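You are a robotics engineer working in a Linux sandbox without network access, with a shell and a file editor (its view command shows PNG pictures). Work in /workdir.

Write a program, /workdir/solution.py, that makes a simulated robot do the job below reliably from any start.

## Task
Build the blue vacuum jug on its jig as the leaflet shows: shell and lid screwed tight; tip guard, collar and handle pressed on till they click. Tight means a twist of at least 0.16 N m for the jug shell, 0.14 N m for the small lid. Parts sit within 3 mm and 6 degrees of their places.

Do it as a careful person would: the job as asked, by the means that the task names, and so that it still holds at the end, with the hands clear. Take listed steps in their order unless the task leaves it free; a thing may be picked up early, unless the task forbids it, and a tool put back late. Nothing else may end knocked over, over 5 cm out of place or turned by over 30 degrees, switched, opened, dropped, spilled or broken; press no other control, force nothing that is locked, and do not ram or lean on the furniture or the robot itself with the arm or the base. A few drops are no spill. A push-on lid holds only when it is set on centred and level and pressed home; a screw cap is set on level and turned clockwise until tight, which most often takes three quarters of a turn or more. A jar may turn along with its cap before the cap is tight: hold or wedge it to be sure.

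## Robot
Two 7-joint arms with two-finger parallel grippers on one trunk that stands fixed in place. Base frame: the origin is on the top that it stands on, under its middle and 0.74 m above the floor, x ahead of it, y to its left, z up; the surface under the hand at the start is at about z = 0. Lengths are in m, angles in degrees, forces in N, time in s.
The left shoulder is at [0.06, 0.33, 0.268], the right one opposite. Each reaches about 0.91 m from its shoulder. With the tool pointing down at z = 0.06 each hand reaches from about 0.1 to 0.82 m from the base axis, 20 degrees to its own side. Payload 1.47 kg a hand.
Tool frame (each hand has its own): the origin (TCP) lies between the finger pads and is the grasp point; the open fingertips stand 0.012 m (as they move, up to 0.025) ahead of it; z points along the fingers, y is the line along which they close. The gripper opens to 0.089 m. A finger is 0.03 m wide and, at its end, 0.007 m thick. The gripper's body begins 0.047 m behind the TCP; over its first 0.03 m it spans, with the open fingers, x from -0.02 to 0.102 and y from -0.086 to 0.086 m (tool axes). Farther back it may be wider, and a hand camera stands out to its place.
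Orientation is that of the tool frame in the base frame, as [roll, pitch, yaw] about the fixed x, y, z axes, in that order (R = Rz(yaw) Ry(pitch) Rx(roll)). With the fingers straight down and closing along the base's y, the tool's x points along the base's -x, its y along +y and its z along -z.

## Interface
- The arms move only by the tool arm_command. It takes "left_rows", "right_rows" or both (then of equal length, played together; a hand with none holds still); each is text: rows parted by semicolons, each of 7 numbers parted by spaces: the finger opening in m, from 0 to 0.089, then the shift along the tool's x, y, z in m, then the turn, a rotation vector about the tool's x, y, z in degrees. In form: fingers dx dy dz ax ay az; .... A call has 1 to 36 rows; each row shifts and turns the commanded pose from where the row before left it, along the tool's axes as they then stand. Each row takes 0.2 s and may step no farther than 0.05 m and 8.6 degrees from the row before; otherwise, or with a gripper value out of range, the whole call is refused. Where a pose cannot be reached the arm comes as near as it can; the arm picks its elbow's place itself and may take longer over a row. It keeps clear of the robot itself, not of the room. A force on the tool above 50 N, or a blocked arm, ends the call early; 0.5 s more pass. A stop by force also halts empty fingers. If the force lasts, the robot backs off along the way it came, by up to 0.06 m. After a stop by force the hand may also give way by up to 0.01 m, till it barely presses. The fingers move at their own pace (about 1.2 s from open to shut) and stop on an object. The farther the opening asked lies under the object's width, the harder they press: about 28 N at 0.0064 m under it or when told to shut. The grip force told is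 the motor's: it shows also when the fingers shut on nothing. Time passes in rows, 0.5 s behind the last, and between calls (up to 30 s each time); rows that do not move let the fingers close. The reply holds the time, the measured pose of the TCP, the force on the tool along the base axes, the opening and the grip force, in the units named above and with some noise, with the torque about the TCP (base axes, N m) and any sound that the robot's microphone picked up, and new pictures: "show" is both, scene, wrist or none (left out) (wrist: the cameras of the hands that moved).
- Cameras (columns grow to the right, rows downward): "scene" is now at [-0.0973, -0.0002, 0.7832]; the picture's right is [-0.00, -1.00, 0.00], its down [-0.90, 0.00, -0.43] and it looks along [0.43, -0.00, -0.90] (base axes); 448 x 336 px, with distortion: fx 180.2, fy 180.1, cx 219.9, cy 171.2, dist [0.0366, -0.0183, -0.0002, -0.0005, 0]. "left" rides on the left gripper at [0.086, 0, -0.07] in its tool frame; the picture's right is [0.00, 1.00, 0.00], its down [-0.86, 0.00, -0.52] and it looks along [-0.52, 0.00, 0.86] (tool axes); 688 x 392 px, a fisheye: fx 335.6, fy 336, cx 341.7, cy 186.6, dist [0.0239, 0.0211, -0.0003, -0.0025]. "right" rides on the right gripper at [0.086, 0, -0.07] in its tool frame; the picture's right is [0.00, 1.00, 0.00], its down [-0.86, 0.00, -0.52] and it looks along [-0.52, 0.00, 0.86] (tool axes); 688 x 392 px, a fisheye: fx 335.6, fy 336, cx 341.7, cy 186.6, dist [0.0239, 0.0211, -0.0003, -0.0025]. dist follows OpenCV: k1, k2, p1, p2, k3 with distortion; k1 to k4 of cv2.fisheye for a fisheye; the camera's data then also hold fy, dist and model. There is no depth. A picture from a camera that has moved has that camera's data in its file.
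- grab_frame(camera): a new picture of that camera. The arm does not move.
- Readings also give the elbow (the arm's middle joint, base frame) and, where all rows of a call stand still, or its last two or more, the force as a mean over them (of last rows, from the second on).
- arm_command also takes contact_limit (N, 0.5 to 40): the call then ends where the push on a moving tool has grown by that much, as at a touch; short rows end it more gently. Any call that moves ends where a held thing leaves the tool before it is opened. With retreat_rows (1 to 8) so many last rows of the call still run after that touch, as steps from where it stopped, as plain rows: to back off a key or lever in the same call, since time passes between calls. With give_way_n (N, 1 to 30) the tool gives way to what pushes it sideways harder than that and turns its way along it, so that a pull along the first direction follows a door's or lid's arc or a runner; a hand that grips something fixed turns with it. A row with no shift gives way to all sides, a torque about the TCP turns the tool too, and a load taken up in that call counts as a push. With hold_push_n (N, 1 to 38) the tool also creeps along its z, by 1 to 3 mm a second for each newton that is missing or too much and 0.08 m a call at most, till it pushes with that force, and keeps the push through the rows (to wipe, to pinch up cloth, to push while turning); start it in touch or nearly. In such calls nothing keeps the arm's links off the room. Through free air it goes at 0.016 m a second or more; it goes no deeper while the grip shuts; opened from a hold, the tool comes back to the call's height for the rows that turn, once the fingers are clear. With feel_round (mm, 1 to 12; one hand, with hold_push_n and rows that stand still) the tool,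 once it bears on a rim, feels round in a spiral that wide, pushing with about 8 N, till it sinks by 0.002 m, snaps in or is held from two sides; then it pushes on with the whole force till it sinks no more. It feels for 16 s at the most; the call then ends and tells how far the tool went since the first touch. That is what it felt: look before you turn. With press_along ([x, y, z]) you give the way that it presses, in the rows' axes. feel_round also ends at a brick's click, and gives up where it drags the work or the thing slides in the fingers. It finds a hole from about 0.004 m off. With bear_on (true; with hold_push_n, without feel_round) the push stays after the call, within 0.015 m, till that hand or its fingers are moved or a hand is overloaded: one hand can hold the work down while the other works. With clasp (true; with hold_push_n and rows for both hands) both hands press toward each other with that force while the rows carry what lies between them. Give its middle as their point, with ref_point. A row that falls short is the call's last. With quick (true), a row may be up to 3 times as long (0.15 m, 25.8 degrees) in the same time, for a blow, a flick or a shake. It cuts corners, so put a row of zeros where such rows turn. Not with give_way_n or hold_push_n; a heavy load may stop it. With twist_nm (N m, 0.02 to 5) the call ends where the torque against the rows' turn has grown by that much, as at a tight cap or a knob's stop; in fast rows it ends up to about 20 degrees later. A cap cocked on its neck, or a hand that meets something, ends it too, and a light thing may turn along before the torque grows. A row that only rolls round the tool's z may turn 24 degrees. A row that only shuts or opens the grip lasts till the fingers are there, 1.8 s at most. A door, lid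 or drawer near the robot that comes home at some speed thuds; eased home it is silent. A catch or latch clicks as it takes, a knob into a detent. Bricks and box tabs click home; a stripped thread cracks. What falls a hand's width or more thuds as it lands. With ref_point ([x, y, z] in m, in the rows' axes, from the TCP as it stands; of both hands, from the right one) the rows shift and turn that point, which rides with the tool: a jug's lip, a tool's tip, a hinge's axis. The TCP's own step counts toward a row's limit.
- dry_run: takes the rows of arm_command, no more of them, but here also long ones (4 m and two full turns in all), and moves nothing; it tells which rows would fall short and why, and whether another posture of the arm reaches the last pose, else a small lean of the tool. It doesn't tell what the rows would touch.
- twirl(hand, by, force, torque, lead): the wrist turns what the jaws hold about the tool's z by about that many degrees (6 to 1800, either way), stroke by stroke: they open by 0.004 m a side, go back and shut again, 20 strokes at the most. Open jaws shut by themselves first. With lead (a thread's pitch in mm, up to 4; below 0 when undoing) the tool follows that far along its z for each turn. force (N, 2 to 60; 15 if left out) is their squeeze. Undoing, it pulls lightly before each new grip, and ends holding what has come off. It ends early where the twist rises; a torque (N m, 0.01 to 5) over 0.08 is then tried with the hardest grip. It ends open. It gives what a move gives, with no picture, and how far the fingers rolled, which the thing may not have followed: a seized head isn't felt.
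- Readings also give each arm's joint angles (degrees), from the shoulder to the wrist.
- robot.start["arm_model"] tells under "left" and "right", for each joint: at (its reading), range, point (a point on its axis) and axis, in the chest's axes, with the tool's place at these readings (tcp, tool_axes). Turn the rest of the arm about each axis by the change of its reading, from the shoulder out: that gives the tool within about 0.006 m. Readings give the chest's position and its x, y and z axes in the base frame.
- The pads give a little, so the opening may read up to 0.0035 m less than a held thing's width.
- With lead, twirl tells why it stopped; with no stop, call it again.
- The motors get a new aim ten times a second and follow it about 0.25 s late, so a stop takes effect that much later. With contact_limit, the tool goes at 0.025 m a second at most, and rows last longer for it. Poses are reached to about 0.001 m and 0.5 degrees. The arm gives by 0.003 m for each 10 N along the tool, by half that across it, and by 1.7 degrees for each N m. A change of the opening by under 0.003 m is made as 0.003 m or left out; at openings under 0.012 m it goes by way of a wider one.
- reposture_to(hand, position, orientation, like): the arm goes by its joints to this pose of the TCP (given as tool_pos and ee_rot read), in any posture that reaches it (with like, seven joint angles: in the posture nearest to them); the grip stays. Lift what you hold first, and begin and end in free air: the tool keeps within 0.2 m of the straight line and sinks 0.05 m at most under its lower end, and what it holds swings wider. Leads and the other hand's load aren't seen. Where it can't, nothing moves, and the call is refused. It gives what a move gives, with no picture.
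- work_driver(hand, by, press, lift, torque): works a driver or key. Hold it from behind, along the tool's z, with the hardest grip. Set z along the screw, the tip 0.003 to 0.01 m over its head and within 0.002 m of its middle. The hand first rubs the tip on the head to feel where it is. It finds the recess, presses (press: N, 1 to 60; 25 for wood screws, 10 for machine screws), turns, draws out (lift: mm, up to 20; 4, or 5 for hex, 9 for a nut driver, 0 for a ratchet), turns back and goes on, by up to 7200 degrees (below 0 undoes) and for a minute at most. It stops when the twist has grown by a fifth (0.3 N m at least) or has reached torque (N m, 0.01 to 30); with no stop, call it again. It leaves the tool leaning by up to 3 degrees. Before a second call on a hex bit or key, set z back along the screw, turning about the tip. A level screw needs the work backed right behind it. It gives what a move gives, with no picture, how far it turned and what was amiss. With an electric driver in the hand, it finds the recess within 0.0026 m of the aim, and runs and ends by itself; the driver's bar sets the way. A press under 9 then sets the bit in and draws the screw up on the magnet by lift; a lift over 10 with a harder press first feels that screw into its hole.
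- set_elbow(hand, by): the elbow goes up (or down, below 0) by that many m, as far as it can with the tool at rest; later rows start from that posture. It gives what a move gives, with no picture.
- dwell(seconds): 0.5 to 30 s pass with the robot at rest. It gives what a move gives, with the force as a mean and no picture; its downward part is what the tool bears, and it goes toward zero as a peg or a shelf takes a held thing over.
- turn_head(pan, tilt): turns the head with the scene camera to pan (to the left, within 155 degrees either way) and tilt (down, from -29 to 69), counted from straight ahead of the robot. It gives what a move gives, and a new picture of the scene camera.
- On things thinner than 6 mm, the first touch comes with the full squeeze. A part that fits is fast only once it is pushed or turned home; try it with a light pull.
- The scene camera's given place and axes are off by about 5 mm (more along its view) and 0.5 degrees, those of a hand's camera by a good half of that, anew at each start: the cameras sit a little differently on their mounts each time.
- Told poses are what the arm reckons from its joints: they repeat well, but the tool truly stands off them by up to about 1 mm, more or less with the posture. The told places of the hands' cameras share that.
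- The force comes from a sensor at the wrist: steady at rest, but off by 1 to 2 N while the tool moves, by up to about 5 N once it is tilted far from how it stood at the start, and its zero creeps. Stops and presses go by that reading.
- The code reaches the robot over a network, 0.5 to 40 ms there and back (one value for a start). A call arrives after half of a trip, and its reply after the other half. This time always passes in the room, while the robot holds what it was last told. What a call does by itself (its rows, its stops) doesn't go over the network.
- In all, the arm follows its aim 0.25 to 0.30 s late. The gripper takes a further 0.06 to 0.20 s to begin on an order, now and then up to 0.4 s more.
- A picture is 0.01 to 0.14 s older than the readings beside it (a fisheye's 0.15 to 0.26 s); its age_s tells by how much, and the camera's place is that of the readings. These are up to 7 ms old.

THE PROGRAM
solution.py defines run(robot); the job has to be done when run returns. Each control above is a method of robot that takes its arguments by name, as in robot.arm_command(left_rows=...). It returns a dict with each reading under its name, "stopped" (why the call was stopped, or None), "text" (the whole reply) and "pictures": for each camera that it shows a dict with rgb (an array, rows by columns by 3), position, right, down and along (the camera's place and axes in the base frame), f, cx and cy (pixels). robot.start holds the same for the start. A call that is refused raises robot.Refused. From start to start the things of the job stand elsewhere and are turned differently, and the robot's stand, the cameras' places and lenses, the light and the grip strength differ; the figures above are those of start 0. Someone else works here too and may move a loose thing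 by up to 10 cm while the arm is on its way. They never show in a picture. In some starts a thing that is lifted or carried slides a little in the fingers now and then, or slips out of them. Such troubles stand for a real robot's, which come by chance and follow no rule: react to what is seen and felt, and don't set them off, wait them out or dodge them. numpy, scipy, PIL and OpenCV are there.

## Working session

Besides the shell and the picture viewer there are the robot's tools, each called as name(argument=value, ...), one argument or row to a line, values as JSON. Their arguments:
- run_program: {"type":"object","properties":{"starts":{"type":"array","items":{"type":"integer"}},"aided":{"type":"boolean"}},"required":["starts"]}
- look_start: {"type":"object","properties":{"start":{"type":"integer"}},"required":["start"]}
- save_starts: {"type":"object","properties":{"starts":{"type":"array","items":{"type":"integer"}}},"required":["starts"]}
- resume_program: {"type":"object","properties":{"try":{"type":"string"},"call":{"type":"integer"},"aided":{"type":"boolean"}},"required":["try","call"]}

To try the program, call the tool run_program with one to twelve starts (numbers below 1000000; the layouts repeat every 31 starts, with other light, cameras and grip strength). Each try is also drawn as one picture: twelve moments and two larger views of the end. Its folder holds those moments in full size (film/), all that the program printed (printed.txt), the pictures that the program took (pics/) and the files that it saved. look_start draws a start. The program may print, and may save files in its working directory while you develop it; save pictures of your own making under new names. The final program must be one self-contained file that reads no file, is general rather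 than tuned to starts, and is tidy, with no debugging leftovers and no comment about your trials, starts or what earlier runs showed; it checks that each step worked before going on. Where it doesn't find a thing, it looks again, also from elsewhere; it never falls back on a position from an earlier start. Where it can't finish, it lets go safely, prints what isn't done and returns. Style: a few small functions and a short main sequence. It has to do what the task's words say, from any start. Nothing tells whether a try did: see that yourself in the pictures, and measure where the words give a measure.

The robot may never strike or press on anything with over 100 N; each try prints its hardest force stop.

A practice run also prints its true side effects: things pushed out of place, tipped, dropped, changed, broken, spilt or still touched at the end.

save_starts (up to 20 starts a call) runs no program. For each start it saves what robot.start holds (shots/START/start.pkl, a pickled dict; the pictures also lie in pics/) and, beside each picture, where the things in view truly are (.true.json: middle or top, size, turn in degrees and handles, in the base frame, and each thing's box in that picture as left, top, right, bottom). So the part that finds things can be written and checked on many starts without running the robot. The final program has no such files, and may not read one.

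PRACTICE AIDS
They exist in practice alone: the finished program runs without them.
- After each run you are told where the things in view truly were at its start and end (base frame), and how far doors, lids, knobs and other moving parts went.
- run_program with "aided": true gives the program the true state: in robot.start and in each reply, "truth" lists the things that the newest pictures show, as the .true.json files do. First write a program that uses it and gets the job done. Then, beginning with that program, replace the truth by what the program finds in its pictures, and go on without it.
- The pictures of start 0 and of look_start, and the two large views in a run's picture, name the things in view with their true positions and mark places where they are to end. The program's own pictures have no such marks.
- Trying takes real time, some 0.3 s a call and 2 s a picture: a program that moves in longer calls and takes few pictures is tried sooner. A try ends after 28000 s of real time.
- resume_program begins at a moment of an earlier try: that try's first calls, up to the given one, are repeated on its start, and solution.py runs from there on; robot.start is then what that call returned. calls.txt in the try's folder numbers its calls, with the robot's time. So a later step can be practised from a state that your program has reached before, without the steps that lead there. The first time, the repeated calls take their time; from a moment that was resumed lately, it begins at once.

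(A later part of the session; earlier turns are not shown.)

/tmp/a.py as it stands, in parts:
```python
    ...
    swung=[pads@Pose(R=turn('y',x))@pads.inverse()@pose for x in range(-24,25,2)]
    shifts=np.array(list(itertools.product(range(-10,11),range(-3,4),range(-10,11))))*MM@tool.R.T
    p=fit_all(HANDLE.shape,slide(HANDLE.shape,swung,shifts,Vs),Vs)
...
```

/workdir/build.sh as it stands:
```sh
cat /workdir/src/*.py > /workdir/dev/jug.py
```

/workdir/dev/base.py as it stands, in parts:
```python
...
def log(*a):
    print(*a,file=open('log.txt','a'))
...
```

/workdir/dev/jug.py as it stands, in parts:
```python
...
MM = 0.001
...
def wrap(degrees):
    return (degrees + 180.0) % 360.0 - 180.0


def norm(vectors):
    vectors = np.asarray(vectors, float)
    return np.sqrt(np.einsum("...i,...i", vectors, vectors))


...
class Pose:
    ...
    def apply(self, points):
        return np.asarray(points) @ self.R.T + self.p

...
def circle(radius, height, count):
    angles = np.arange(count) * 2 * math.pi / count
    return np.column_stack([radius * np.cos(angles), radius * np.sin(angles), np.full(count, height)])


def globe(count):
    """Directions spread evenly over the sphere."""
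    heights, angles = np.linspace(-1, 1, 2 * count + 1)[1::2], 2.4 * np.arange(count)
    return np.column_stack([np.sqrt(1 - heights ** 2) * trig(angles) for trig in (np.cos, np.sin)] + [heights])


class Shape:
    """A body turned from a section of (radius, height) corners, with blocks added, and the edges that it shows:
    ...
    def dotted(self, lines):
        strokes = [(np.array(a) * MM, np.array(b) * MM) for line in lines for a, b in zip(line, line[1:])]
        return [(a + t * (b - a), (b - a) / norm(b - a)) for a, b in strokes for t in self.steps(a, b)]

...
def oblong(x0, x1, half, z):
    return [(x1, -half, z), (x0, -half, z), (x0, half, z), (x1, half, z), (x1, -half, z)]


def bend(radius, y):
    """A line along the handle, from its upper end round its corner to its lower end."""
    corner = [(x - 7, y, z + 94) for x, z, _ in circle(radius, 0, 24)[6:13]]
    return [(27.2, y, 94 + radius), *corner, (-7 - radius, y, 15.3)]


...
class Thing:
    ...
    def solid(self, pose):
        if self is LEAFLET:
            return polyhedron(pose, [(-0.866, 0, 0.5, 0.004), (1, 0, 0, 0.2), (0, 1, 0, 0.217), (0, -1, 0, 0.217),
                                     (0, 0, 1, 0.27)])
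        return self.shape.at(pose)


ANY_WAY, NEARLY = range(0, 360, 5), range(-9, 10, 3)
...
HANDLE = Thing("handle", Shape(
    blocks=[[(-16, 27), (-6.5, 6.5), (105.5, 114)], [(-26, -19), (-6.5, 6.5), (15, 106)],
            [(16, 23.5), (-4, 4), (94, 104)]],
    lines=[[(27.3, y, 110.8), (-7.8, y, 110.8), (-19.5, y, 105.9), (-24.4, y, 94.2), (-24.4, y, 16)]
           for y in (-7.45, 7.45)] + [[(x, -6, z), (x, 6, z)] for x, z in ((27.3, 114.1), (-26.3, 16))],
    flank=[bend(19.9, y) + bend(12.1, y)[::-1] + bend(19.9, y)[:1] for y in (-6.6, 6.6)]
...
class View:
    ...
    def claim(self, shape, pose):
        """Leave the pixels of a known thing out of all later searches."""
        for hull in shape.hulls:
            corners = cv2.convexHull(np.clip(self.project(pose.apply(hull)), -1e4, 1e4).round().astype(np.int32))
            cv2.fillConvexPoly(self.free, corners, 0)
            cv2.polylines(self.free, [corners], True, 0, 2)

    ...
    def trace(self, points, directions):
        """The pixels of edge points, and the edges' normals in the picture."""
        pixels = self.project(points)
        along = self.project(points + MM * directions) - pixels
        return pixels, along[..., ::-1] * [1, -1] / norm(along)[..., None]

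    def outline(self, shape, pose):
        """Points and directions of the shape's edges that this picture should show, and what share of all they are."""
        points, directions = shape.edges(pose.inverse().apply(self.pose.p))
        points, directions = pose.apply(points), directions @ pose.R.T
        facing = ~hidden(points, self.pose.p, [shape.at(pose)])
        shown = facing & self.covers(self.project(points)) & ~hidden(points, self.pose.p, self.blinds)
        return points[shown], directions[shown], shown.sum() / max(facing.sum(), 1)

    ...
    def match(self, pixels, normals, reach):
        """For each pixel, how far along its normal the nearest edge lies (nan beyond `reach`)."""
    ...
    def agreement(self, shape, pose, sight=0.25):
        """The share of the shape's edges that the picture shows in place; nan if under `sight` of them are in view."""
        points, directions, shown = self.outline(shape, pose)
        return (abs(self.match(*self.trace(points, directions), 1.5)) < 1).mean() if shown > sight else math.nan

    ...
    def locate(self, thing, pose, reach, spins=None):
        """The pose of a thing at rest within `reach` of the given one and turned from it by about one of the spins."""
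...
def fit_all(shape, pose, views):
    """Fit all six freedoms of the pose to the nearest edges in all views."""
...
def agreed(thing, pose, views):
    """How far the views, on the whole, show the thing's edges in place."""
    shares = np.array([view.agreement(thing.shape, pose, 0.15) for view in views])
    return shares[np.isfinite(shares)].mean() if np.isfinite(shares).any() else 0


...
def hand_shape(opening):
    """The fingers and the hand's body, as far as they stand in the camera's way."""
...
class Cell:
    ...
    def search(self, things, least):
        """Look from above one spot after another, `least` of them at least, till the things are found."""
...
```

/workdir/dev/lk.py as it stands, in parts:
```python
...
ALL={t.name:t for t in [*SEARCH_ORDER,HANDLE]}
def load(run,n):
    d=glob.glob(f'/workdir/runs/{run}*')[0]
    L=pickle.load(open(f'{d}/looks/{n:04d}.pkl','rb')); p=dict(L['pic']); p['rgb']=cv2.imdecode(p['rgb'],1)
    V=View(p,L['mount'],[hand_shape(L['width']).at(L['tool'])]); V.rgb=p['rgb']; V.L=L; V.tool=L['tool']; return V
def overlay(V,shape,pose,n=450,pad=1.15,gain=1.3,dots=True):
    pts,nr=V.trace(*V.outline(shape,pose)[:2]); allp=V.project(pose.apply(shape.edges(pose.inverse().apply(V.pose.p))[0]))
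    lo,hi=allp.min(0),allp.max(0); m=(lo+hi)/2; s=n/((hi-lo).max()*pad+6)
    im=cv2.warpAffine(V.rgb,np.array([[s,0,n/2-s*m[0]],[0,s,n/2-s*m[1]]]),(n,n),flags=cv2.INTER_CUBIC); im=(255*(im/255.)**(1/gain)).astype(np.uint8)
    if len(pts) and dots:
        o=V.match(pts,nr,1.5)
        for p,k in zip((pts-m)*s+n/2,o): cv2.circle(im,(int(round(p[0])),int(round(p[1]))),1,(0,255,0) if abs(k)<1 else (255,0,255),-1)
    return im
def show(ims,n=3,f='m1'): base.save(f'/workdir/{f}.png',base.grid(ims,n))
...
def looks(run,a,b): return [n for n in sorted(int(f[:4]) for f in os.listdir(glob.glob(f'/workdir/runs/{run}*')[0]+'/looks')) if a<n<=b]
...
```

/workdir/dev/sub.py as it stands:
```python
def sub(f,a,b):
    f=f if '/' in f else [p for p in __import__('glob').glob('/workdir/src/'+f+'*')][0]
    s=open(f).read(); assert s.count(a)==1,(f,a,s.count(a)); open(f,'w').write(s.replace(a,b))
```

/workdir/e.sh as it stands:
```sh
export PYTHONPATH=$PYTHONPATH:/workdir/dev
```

View /workdir/m1.png

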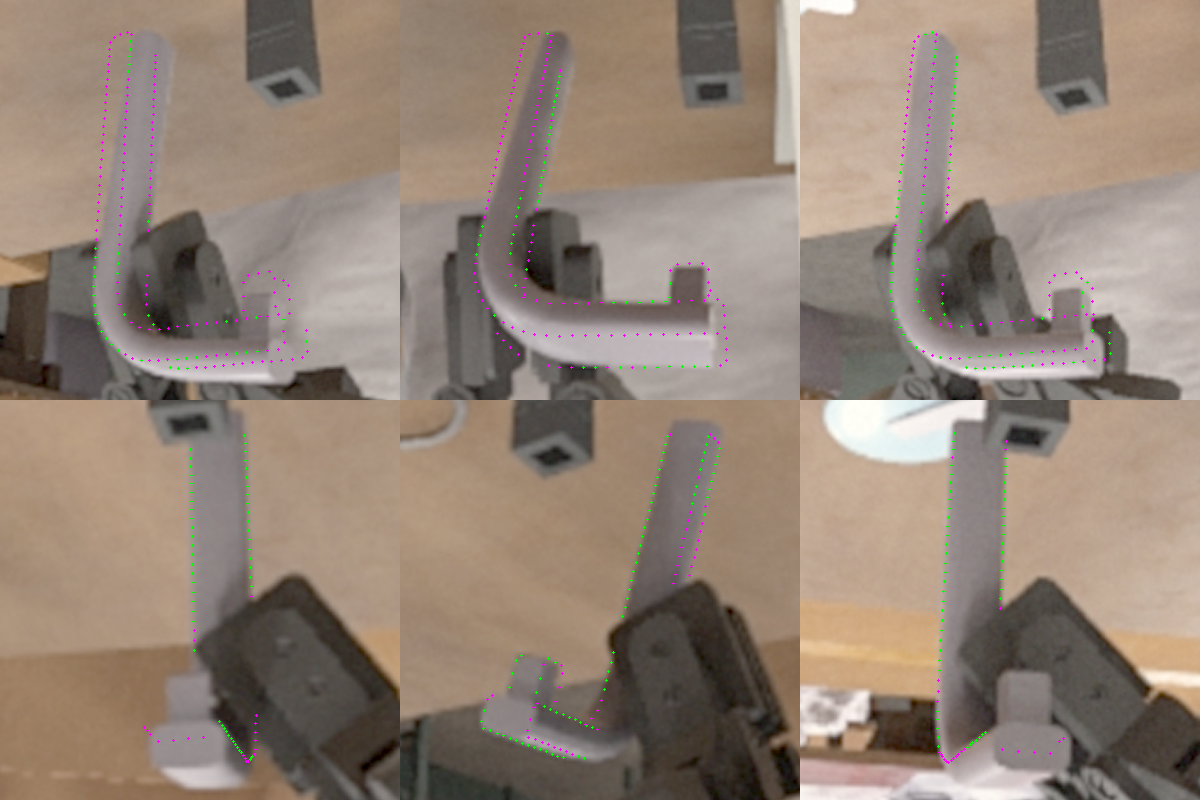

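```bash
cd /workdir; . ./e.sh; cp src/1_geometry.py /tmp/1_old.py; cp src/2_parts.py /tmp/2_old.py; cp dev/jug.py dev/jug_old.py; cat > /tmp/p.py <<'E'
from sub import sub
sub('1','''    """A body turned from a section of (radius, height) corners, with blocks added, and the edges that it shows:
    round rims (radius, height) and lines through points, or the `flank` lines from along its y. All are in mm."""

    CELL, MARGIN, SIDES = 0.25 * MM, 0.09, globe(200)

    def __init__(self, section=(), rims=(), blocks=(), lines=(), flank=()):
''','''    """A body turned from a section of (radius, height) corners, with blocks added, and the edges that it shows:
    round rims (radius, height), lines through points, and the outline of a flat bar along a `spine`. All are in mm."""

    CELL, MARGIN, SIDES = 0.25 * MM, 0.09, globe(200)
    BAR = np.array([4.0, 7.5, 4.0]) * MM

    def __init__(self, section=(), rims=(), blocks=(), lines=(), spine=()):
''')
sub('1','''        self.marks, self.flank = self.dotted(lines), self.dotted(flank)
''','''        self.marks, self.spine = self.dotted(lines), self.dotted([spine])
''')
sub('1','''        found = list(self.flank if self.flank and abs(eye[1]) > 0.5 * norm(eye - self.middle) else self.marks)
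''','''        found = list(self.marks)
        for point, along in self.spine:
            axes = np.array([np.cross(along, [0, 1, 0]), [0, 1, 0], along]) * self.BAR[:, None]
            out = axes @ np.cross(along, eye - point)
            out = np.sign(out) * (abs(out) ** self.POW / (abs(out) ** (1+self.POW)).sum() ** (self.POW/(1+self.POW)))
            found += [(point + sign * out @ axes, along) for sign in (-1, 1)]
''')
sub('1','''    BAR = np''','''    POW = 1/3
    BAR = np''')
sub('2','''def bend(radius, y):
    """A line along the handle, from its upper end round its corner to its lower end."""
    corner = [(x - 7, y, z + 94) for x, z, _ in circle(radius, 0, 24)[6:13]]
    return [(27.2, y, 94 + radius), *corner, (-7 - radius, y, 15.3)]


''','')
sub('2','''    lines=[[(27.3, y, 110.8), (-7.8, y, 110.8), (-19.5, y, 105.9), (-24.4, y, 94.2), (-24.4, y, 16)]
           for y in (-7.45, 7.45)] + [[(x, -6, z), (x, 6, z)] for x, z in ((27.3, 114.1), (-26.3, 16))],
    flank=[bend(19.9, y) + bend(12.1, y)[::-1] + bend(19.9, y)[:1] for y in (-6.6, 6.6)]
    + [[(16, y, 105), (16, y, 95), (24, y, 95), (24, y, 105)] for y in (-4, 4)]),
''','''    lines=[[(27.3,0,0),(27.3,1,0)]]),
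''')
E
python /tmp/p.py && sh build.sh; cat > dev/hfit.py <<'E'
from lk import *
import re,jug_old
def make(P):
    zc,xc,R,xe,ze,a,b,pw,p0,p1,py,pz=P
    Shape.BAR=np.array([a,b,4])*MM; Shape.POW=pw
    k=0.8
    spine=[(xe,0,zc),*((x+xc+R,0,z+zc-R) for x,z,_ in circle(R,0,24)[6:13]),(xc,0,ze)]
    return Shape(blocks=[[(-12,xe-.3),(-6.5,6.5),(zc-3.6,zc+3.6)],[(xc-3.6,xc+3.6),(-6.5,6.5),(ze+.3,99)],[(-22,-14),(-6.5,6.5),(101,109)],[(p0+.2,p1-.2),(-py+.2,py-.2),(pz+.2,zc)]],spine=spine,
        lines=[[(xe,y,zc+z) for y,z in ((-b*k,a),(b*k,a))],[(xe,y,zc+z) for y,z in ((-b*k,-a),(b*k,-a))],*([(xe,y,zc-a*k),(xe,y,zc+a*k)] for y in(-b,b)),
               *([(x,-b*k,ze),(x,b*k,ze)] for x in (xc-a,xc+a)),*([(xc-a*k,y,ze),(xc+a*k,y,ze)] for y in (-b,b)),
               oblong(p0,p1,py,pz),*([(x,y,pz),(x,y,zc-a-1)] for x in (p0,p1) for y in (-py,py))])
def cases():
    out=[]
    for d in sorted(glob.glob('/workdir/runs/078_*'))+['/workdir/runs/077_start320']:
        run=os.path.basename(d); prev=0
        for l in open(d+'/log.txt'):
            if ' scan handle' in l:
                n=int(l.split()[0]); m=re.search(r'h0.015 \[(0\.[3-9]\d*)',l)
                if m and n-prev<22:
                    ns=looks(run,prev,n); Vs=[load(run,k) for k in ns]
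                    for V in Vs: V.claim(hand_shape(V.L['width']),V.tool); V.blinds+=[ALL[k].solid(p) for k,p in V.L['where'].items() if k!='handle']
                    # pose from the next look's record
                    nx=looks(run,n,n+30)
                    W=load(run,nx[0]).L['where'] if nx else {}
                    if 'handle' in W: out.append((run,n,Vs,W['handle']))
                prev=n
    return out
if __name__=='__main__':
    C=cases(); seen=[]; U=[]
    for c in C:
        if all(norm(c[3].p-p)>0.01 for p in seen): seen.append(c[3].p); U.append(c)
    C=U[:14]; print(len(C))
    P=np.array([110,-23,16,27.3,15.3,4,7.5,1/3,16,24,4,94.5]); st=np.array([0,0,1,.3,.3,.15,.15,.1,.3,.3,.3,.3])
    poses=[c[3] for c in C]
    def score(sh):
        s=[]
        for c,p in zip(C,poses):
            for V in c[2]:
                pts,dr,_=V.outline(sh,p)
                if len(pts)>10: s.append(np.nan_to_num(np.exp(-V.match(*V.trace(pts,dr),2)**2/0.6)).mean())
        return np.mean(s)
    for it in range(4):
        sh=make(P); poses=[fit_all(sh,p,c[2]) for c,p in zip(C,poses)]; best=score(sh)
        print(it,round(best,3),P.round(2),np.round([agreed(type('T',(),dict(shape=sh)),p,c[2]) for c,p in zip(C,poses)],2),flush=True)
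        for i in np.flatnonzero(st):
            for sg in (1,-1):
                moved=False
                while True:
                    Q=P.copy(); Q[i]+=sg*st[i]; s=score(make(Q))
                    if s>best+1e-4: best,P,moved=s,Q,True
                    else: break
                if moved: break
    sh=make(P); print(P.round(2))
    show([overlay(c[2][k%len(c[2])],sh,p,n=310,gain=1.7) for k,(c,p) in enumerate(zip(C,poses))][:12],4)
E
time python dev/hfit.py
```

```text
14
0 0.435 [110.   -23.    16.    27.3   15.3    4.     7.5    0.33  16.    24.     4.    94.5 ] [0.69 0.62 0.58 0.57 0.42 0.65 0.64 0.58 0.57 0.54 0.61 0.44 0.65 0.51]
1 0.588 [110.   -23.    22.    26.4   15.     4.3    7.35   0.33  16.9   24.3    3.7   94.8 ] [0.8  0.82 0.77 0.7  0.5  0.81 0.85 0.79 0.76 0.74 0.81 0.5  0.72 0.58]
2 0.588 [110.   -23.    22.    26.4   15.     4.3    7.35   0.33  16.9   24.3    3.7   94.8 ] [0.8  0.82 0.77 0.7  0.48 0.81 0.85 0.78 0.76 0.74 0.81 0.5  0.72 0.59]
3 0.588 [110.   -23.    22.    26.4   15.     4.3    7.35   0.33  16.9   24.3    3.7   94.8 ] [0.8  0.82 0.77 0.7  0.48 0.81 0.85 0.78 0.76 0.74 0.81 0.53 0.72 0.59]
[110.   -23.    22.    26.4   15.     4.3    7.35   0.33  16.9   24.3    3.7   94.8 ]
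real	0m55.018s
user	0m54.314s
sys	0m0.912s
```

View /workdir/m1.png

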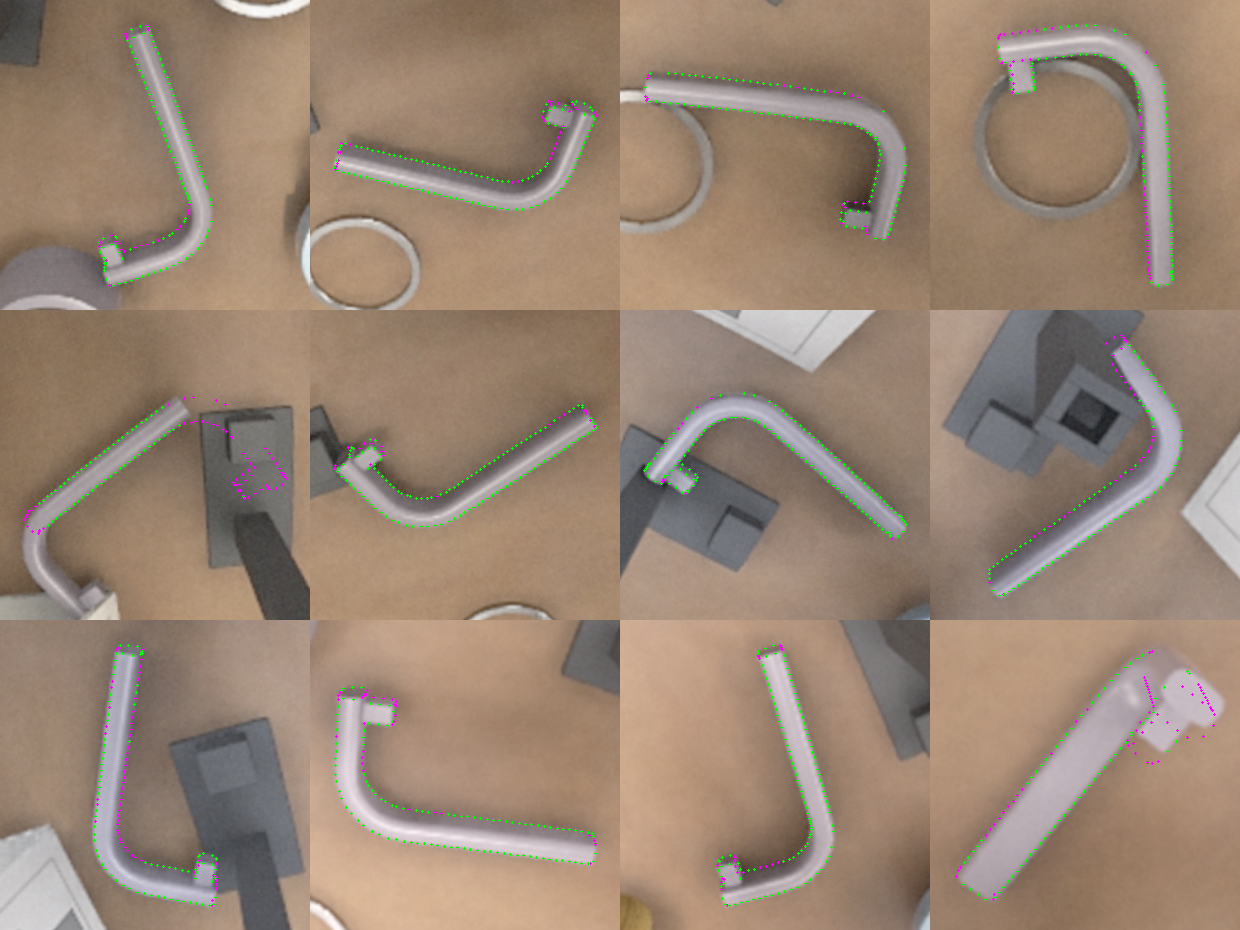

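```bash
cd /workdir; . ./e.sh; cat > /tmp/p.py <<'E'
from sub import sub
sub('1','''    POW = 1/3
    BAR = np.array([4.0, 7.5, 4.0]) * MM
''','''    BAR = np.array([[4.25], [7.4]]) * MM
''')
sub('1','''            axes = np.array([np.cross(along, [0, 1, 0]), [0, 1, 0], along]) * self.BAR[:, None]
            out = axes @ np.cross(along, eye - point)
            out = np.sign(out) * (abs(out) ** self.POW / (abs(out) ** (1+self.POW)).sum() ** (self.POW/(1+self.POW)))
            found += [(point + sign * out @ axes, along) for sign in (-1, 1)]
''','''            axes = self.BAR * [np.cross(along, [0, 1, 0]), [0, 1, 0]]
            out = np.cbrt(axes @ np.cross(along, eye - point))
            found += [(point + sign * out @ axes / (out ** 4).sum() ** 0.25, along) for sign in (-1, 1)]
''')
sub('2','''    blocks=[[(-16, 27), (-6.5, 6.5), (105.5, 114)], [(-26, -19), (-6.5, 6.5), (15, 106)],
            [(16, 23.5), (-4, 4), (94, 104)]],
    lines=[[(27.3,0,0),(27.3,1,0)]]),
''','''    blocks=[[(-10, 26.4), (-6.5, 6.5), (105.8, 113)], [(-26, -19), (-6.5, 6.5), (15.3, 97)],
            [(-19.5, -10), (-6.5, 6.5), (97, 106.5)], [(17, 24.1), (-3.6, 3.6), (95, 106)]],
    lines=[oblong(-27.2, -18.8, 7.2, 15), [(26.7, y, z) for z, y, _ in oblong(105.8, 114.1, 7.2, 0)],
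           oblong(16.8, 24.3, 3.8, 94.7), *([(x, y, 94.7), (x, y, 105)] for x in (16.8, 24.3) for y in (-3.8, 3.8))],
    spine=[(26.7, 0, 110), *(circle(22, 0, 24)[6:13, [0, 2, 1]] + [-1, 0, 88]), (-23, 0, 15)]),
''')
E
python /tmp/p.py && sh build.sh; cat > /tmp/b.py <<'E'
from lk import *
import jug_old,re
res={}
for d in sorted(glob.glob('/workdir/runs/07[37]_*')+glob.glob('/workdir/runs/069_*')):
    run=os.path.basename(d); k=0
    for l in open(d+'/log.txt'):
        kind='close' if 'close_look handle' in l else 'insp' if 'inspect handle' in l else None
        if not kind or not re.search(r'truth t[0-5] ',l): continue
        V=load(run,int(l.split()[0])); T=V.L['truth']['jug handle']; W={ALL[k]:v for k,v in V.L['where'].items()}
        V.blinds+=[t.solid(p) for t,p in W.items() if t is not HANDLE]
        if kind=='close': kind+=str(k%2); k+=1
        out=[]
        for H in (jug_old.HANDLE,HANDLE):
            p=V.locate(H,W[HANDLE],0.010 if kind=='close0' else 0.003,NEARLY if kind=='close0' else [0])
            if kind=='insp': p=fit_all(H.shape,p,[V])
            e=(p.apply([0,0,.0645])-T['centre'])*1000
            out+=[*e,wrap(p.yaw-T['yaw']),V.agreement(H.shape,p,.1)]
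        res.setdefault(kind,[]).append(out)
for k,v in res.items():
    v=np.array(v); print(k,len(v)); print(' mean',v.mean(0).round(2)); print(' sd  ',v.std(0).round(2),' min share',v[:,[4,9]].min(0).round(2)); print(' diff sd',(v[:,5:9]-v[:,:4]).std(0).round(2),'max',abs(v[:,5:9]-v[:,:4]).max(0).round(2))
E
python /tmp/b.py
```

```text
close0 38
 mean [-0.32 -0.5   0.33 -0.07  0.97 -0.27 -1.42  0.47 -0.11  0.87]
 sd   [0.76 0.56 0.34 0.32 0.03 0.78 0.79 0.33 0.38 0.03]  min share [0.9  0.79]
 diff sd [0.07 0.54 0.05 0.21] max [0.25 2.24 0.22 0.86]
close1 38
 mean [-0.23 -0.25  0.38 -0.07  0.97 -0.25 -1.91  0.5  -0.07  0.86]
 sd   [0.71 0.45 0.34 0.32 0.02 0.75 0.5  0.35 0.32 0.02]  min share [0.91 0.81]
 diff sd [0.1  0.33 0.11 0.  ] max [0.18 2.34 0.4  0.  ]
insp 32
 mean [ 0.07 -1.16 -0.25 -0.26  0.72 -0.   -0.24  2.13 -0.33  0.69]
 sd   [0.54 1.01 1.21 0.48 0.05 0.5  0.68 1.26 0.45 0.04]  min share [0.62 0.6 ]
 diff sd [0.21 0.73 1.01 0.16] max [0.5  2.46 4.44 0.45]
```

```bash
cd /workdir; . ./e.sh; cat > /tmp/b2.py <<'E'
from lk import *
import jug_old,re
ims=[]
for run in ('077_start321','077_start325'):
    for l in open(f'/workdir/runs/{run}/log.txt'):
        if 'close_look handle' in l or 'inspect handle' in l:
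            V=load(run,int(l.split()[0])); W={ALL[k]:v for k,v in V.L['where'].items()}
            V.blinds+=[t.solid(p) for t,p in W.items() if t is not HANDLE]
            p=V.locate(jug_old.HANDLE,W[HANDLE],0.01,NEARLY)
            ims.append(overlay(V,HANDLE.shape,p,n=420,gain=1.6))
show(ims[:6],3)
E
python /tmp/b2.py
```

```text
(no output)
```

View /workdir/m1.png

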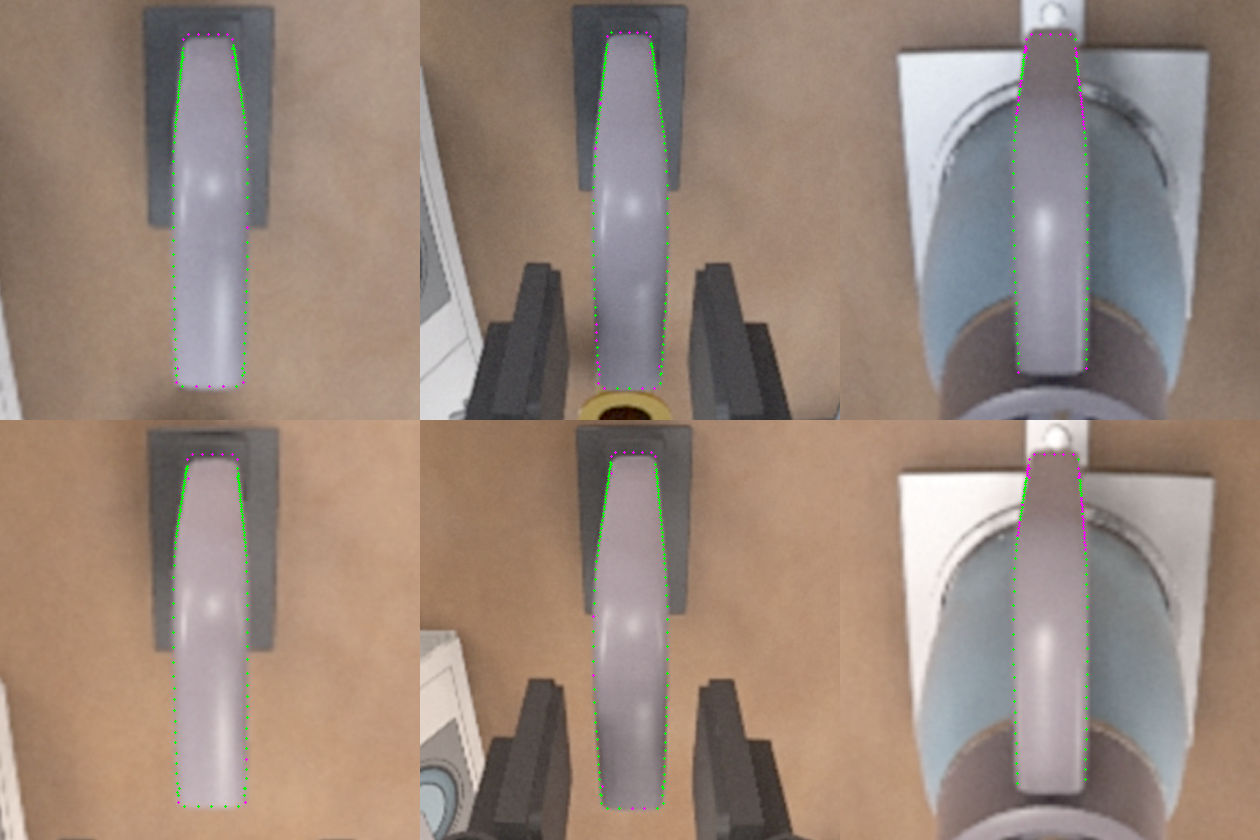

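```bash
cd /workdir; . ./e.sh; cat > /tmp/p.py <<'E'
from sub import sub
sub('2','''oblong(-27.2, -18.8, 7.2, 15), [(26.7, y, z) for z, y, _ in oblong(105.8, 114.1, 7.2, 0)],''','''oblong(-26.3, -19.3, 6.9, 16), [(27.3, y, z) for z, y, _ in oblong(106, 114.1, 6.9, 0)],''')
sub('2','''[(-26, -19), (-6.5, 6.5), (15.3, 97)]''','''[(-26, -19.5), (-6.5, 6.5), (16, 97)]''')
sub('2','''[(-10, 26.4), (-6.5, 6.5), (105.8, 113)]''','''[(-10, 27), (-6.5, 6.5), (105.8, 114)]''')
sub('2','''(-23, 0, 15)]),''','''(-23, 0, 16)]),''')
E
python /tmp/p.py && sh build.sh; python /tmp/b.py; sed -i 's/^    shifts=np/    shifts=np/' /tmp/a.py; python /tmp/a.py
```

```text
close0 38
 mean [-0.32 -0.5   0.33 -0.07  0.97 -0.27 -1.14  0.47 -0.11  0.89]
 sd   [0.76 0.56 0.34 0.32 0.03 0.78 0.61 0.34 0.38 0.03]  min share [0.9  0.83]
 diff sd [0.07 0.22 0.03 0.21] max [0.22 1.17 0.2  0.79]
close1 38
 mean [-0.23 -0.25  0.38 -0.07  0.97 -0.25 -1.48  0.62 -0.07  0.86]
 sd   [0.71 0.45 0.34 0.32 0.02 0.75 0.53 0.36 0.32 0.02]  min share [0.91 0.8 ]
 diff sd [0.09 0.42 0.09 0.  ] max [0.17 2.06 0.39 0.  ]
insp 32
 mean [ 0.07 -1.16 -0.25 -0.26  0.72  0.1   0.28  1.42 -0.26  0.69]
 sd   [0.54 1.01 1.21 0.48 0.05 0.49 0.66 1.1  0.46 0.04]  min share [0.62 0.63]
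 diff sd [0.2  0.69 0.87 0.14] max [0.5  3.28 3.56 0.32]
[161, 167] 3.3 err [-3.   1.   0.4] t1.6 y88.6 truth 1 89.0 [np.float64(0.67), np.float64(0.73)] stand [ 412.6 -179.7   99.9] [ 412.5 -180.9  100. ] 0.79 0.7
[399, 405] 3.1 err [-3.3 -0.2  0.1] t5.0 y89.0 truth 6 89.0 [np.float64(0.3), np.float64(0.67)] stand [ 412.7 -179.4   99. ] [ 413.4 -185.9  100. ] 0.78 0.5
[414, 420] 2.8 err [-3.7 -0.1 -0.1] t18.8 y88.4 truth 20 89.0 [np.float64(0.45), np.float64(0.69)] stand [ 412.7 -179.5   99.5] [ 413.4 -185.9  100. ] 0.8 0.2
[177, 183] 2.9 err [-0.9 -0.5  0.8] t2.6 y87.5 truth 2 89.0 [np.float64(0.6), np.float64(0.61)] stand [414.4 -81.1 101.1] [413.7 -81.2 100. ] 0.84 0.5
[625, 631] 3.0 err [-1.  -1.   0.7] t2.4 y88.2 truth 2 89.0 [np.float64(0.61), np.float64(0.51)] stand [414.1 -81.  100.9] [413.7 -81.2 100. ] 0.84 0.5
```

```bash
cd /workdir; . ./e.sh; for b in 7.5 7.58; do sed -i -E "s/BAR = np.array\(\[\[4.25\], \[[0-9.]+\]\]\)/BAR = np.array([[4.25], [$b]])/" src/1_geometry.py; sh build.sh; echo $b; python /tmp/b.py | grep -v "diff"; done
```

```text
7.5
close0 38
 mean [-0.32 -0.5   0.33 -0.07  0.97 -0.3  -0.87  0.4  -0.06  0.9 ]
 sd   [0.76 0.56 0.34 0.32 0.03 0.76 0.6  0.34 0.35 0.03]  min share [0.9  0.84]
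close1 38
 mean [-0.23 -0.25  0.38 -0.07  0.97 -0.24 -0.75  0.51 -0.07  0.89]
 sd   [0.71 0.45 0.34 0.32 0.02 0.74 0.45 0.33 0.32 0.02]  min share [0.91 0.84]
insp 32
 mean [ 0.07 -1.16 -0.25 -0.26  0.72  0.09 -0.49  0.16 -0.26  0.69]
 sd   [0.54 1.01 1.21 0.48 0.05 0.49 0.75 1.09 0.44 0.04]  min share [0.62 0.62]
7.58
close0 38
 mean [-0.32 -0.5   0.33 -0.07  0.97 -0.31 -0.64  0.33 -0.05  0.9 ]
 sd   [0.76 0.56 0.34 0.32 0.03 0.75 0.6  0.34 0.34 0.03]  min share [0.9  0.84]
close1 38
 mean [-0.23 -0.25  0.38 -0.07  0.97 -0.24 -0.41  0.38 -0.07  0.91]
 sd   [0.71 0.45 0.34 0.32 0.02 0.74 0.46 0.33 0.32 0.03]  min share [0.91 0.84]
insp 32
 mean [ 0.07 -1.16 -0.25 -0.26  0.72  0.09 -1.   -1.01 -0.26  0.69]
 sd   [0.54 1.01 1.21 0.48 0.05 0.5  0.77 1.11 0.44 0.04]  min share [0.62 0.63]
```

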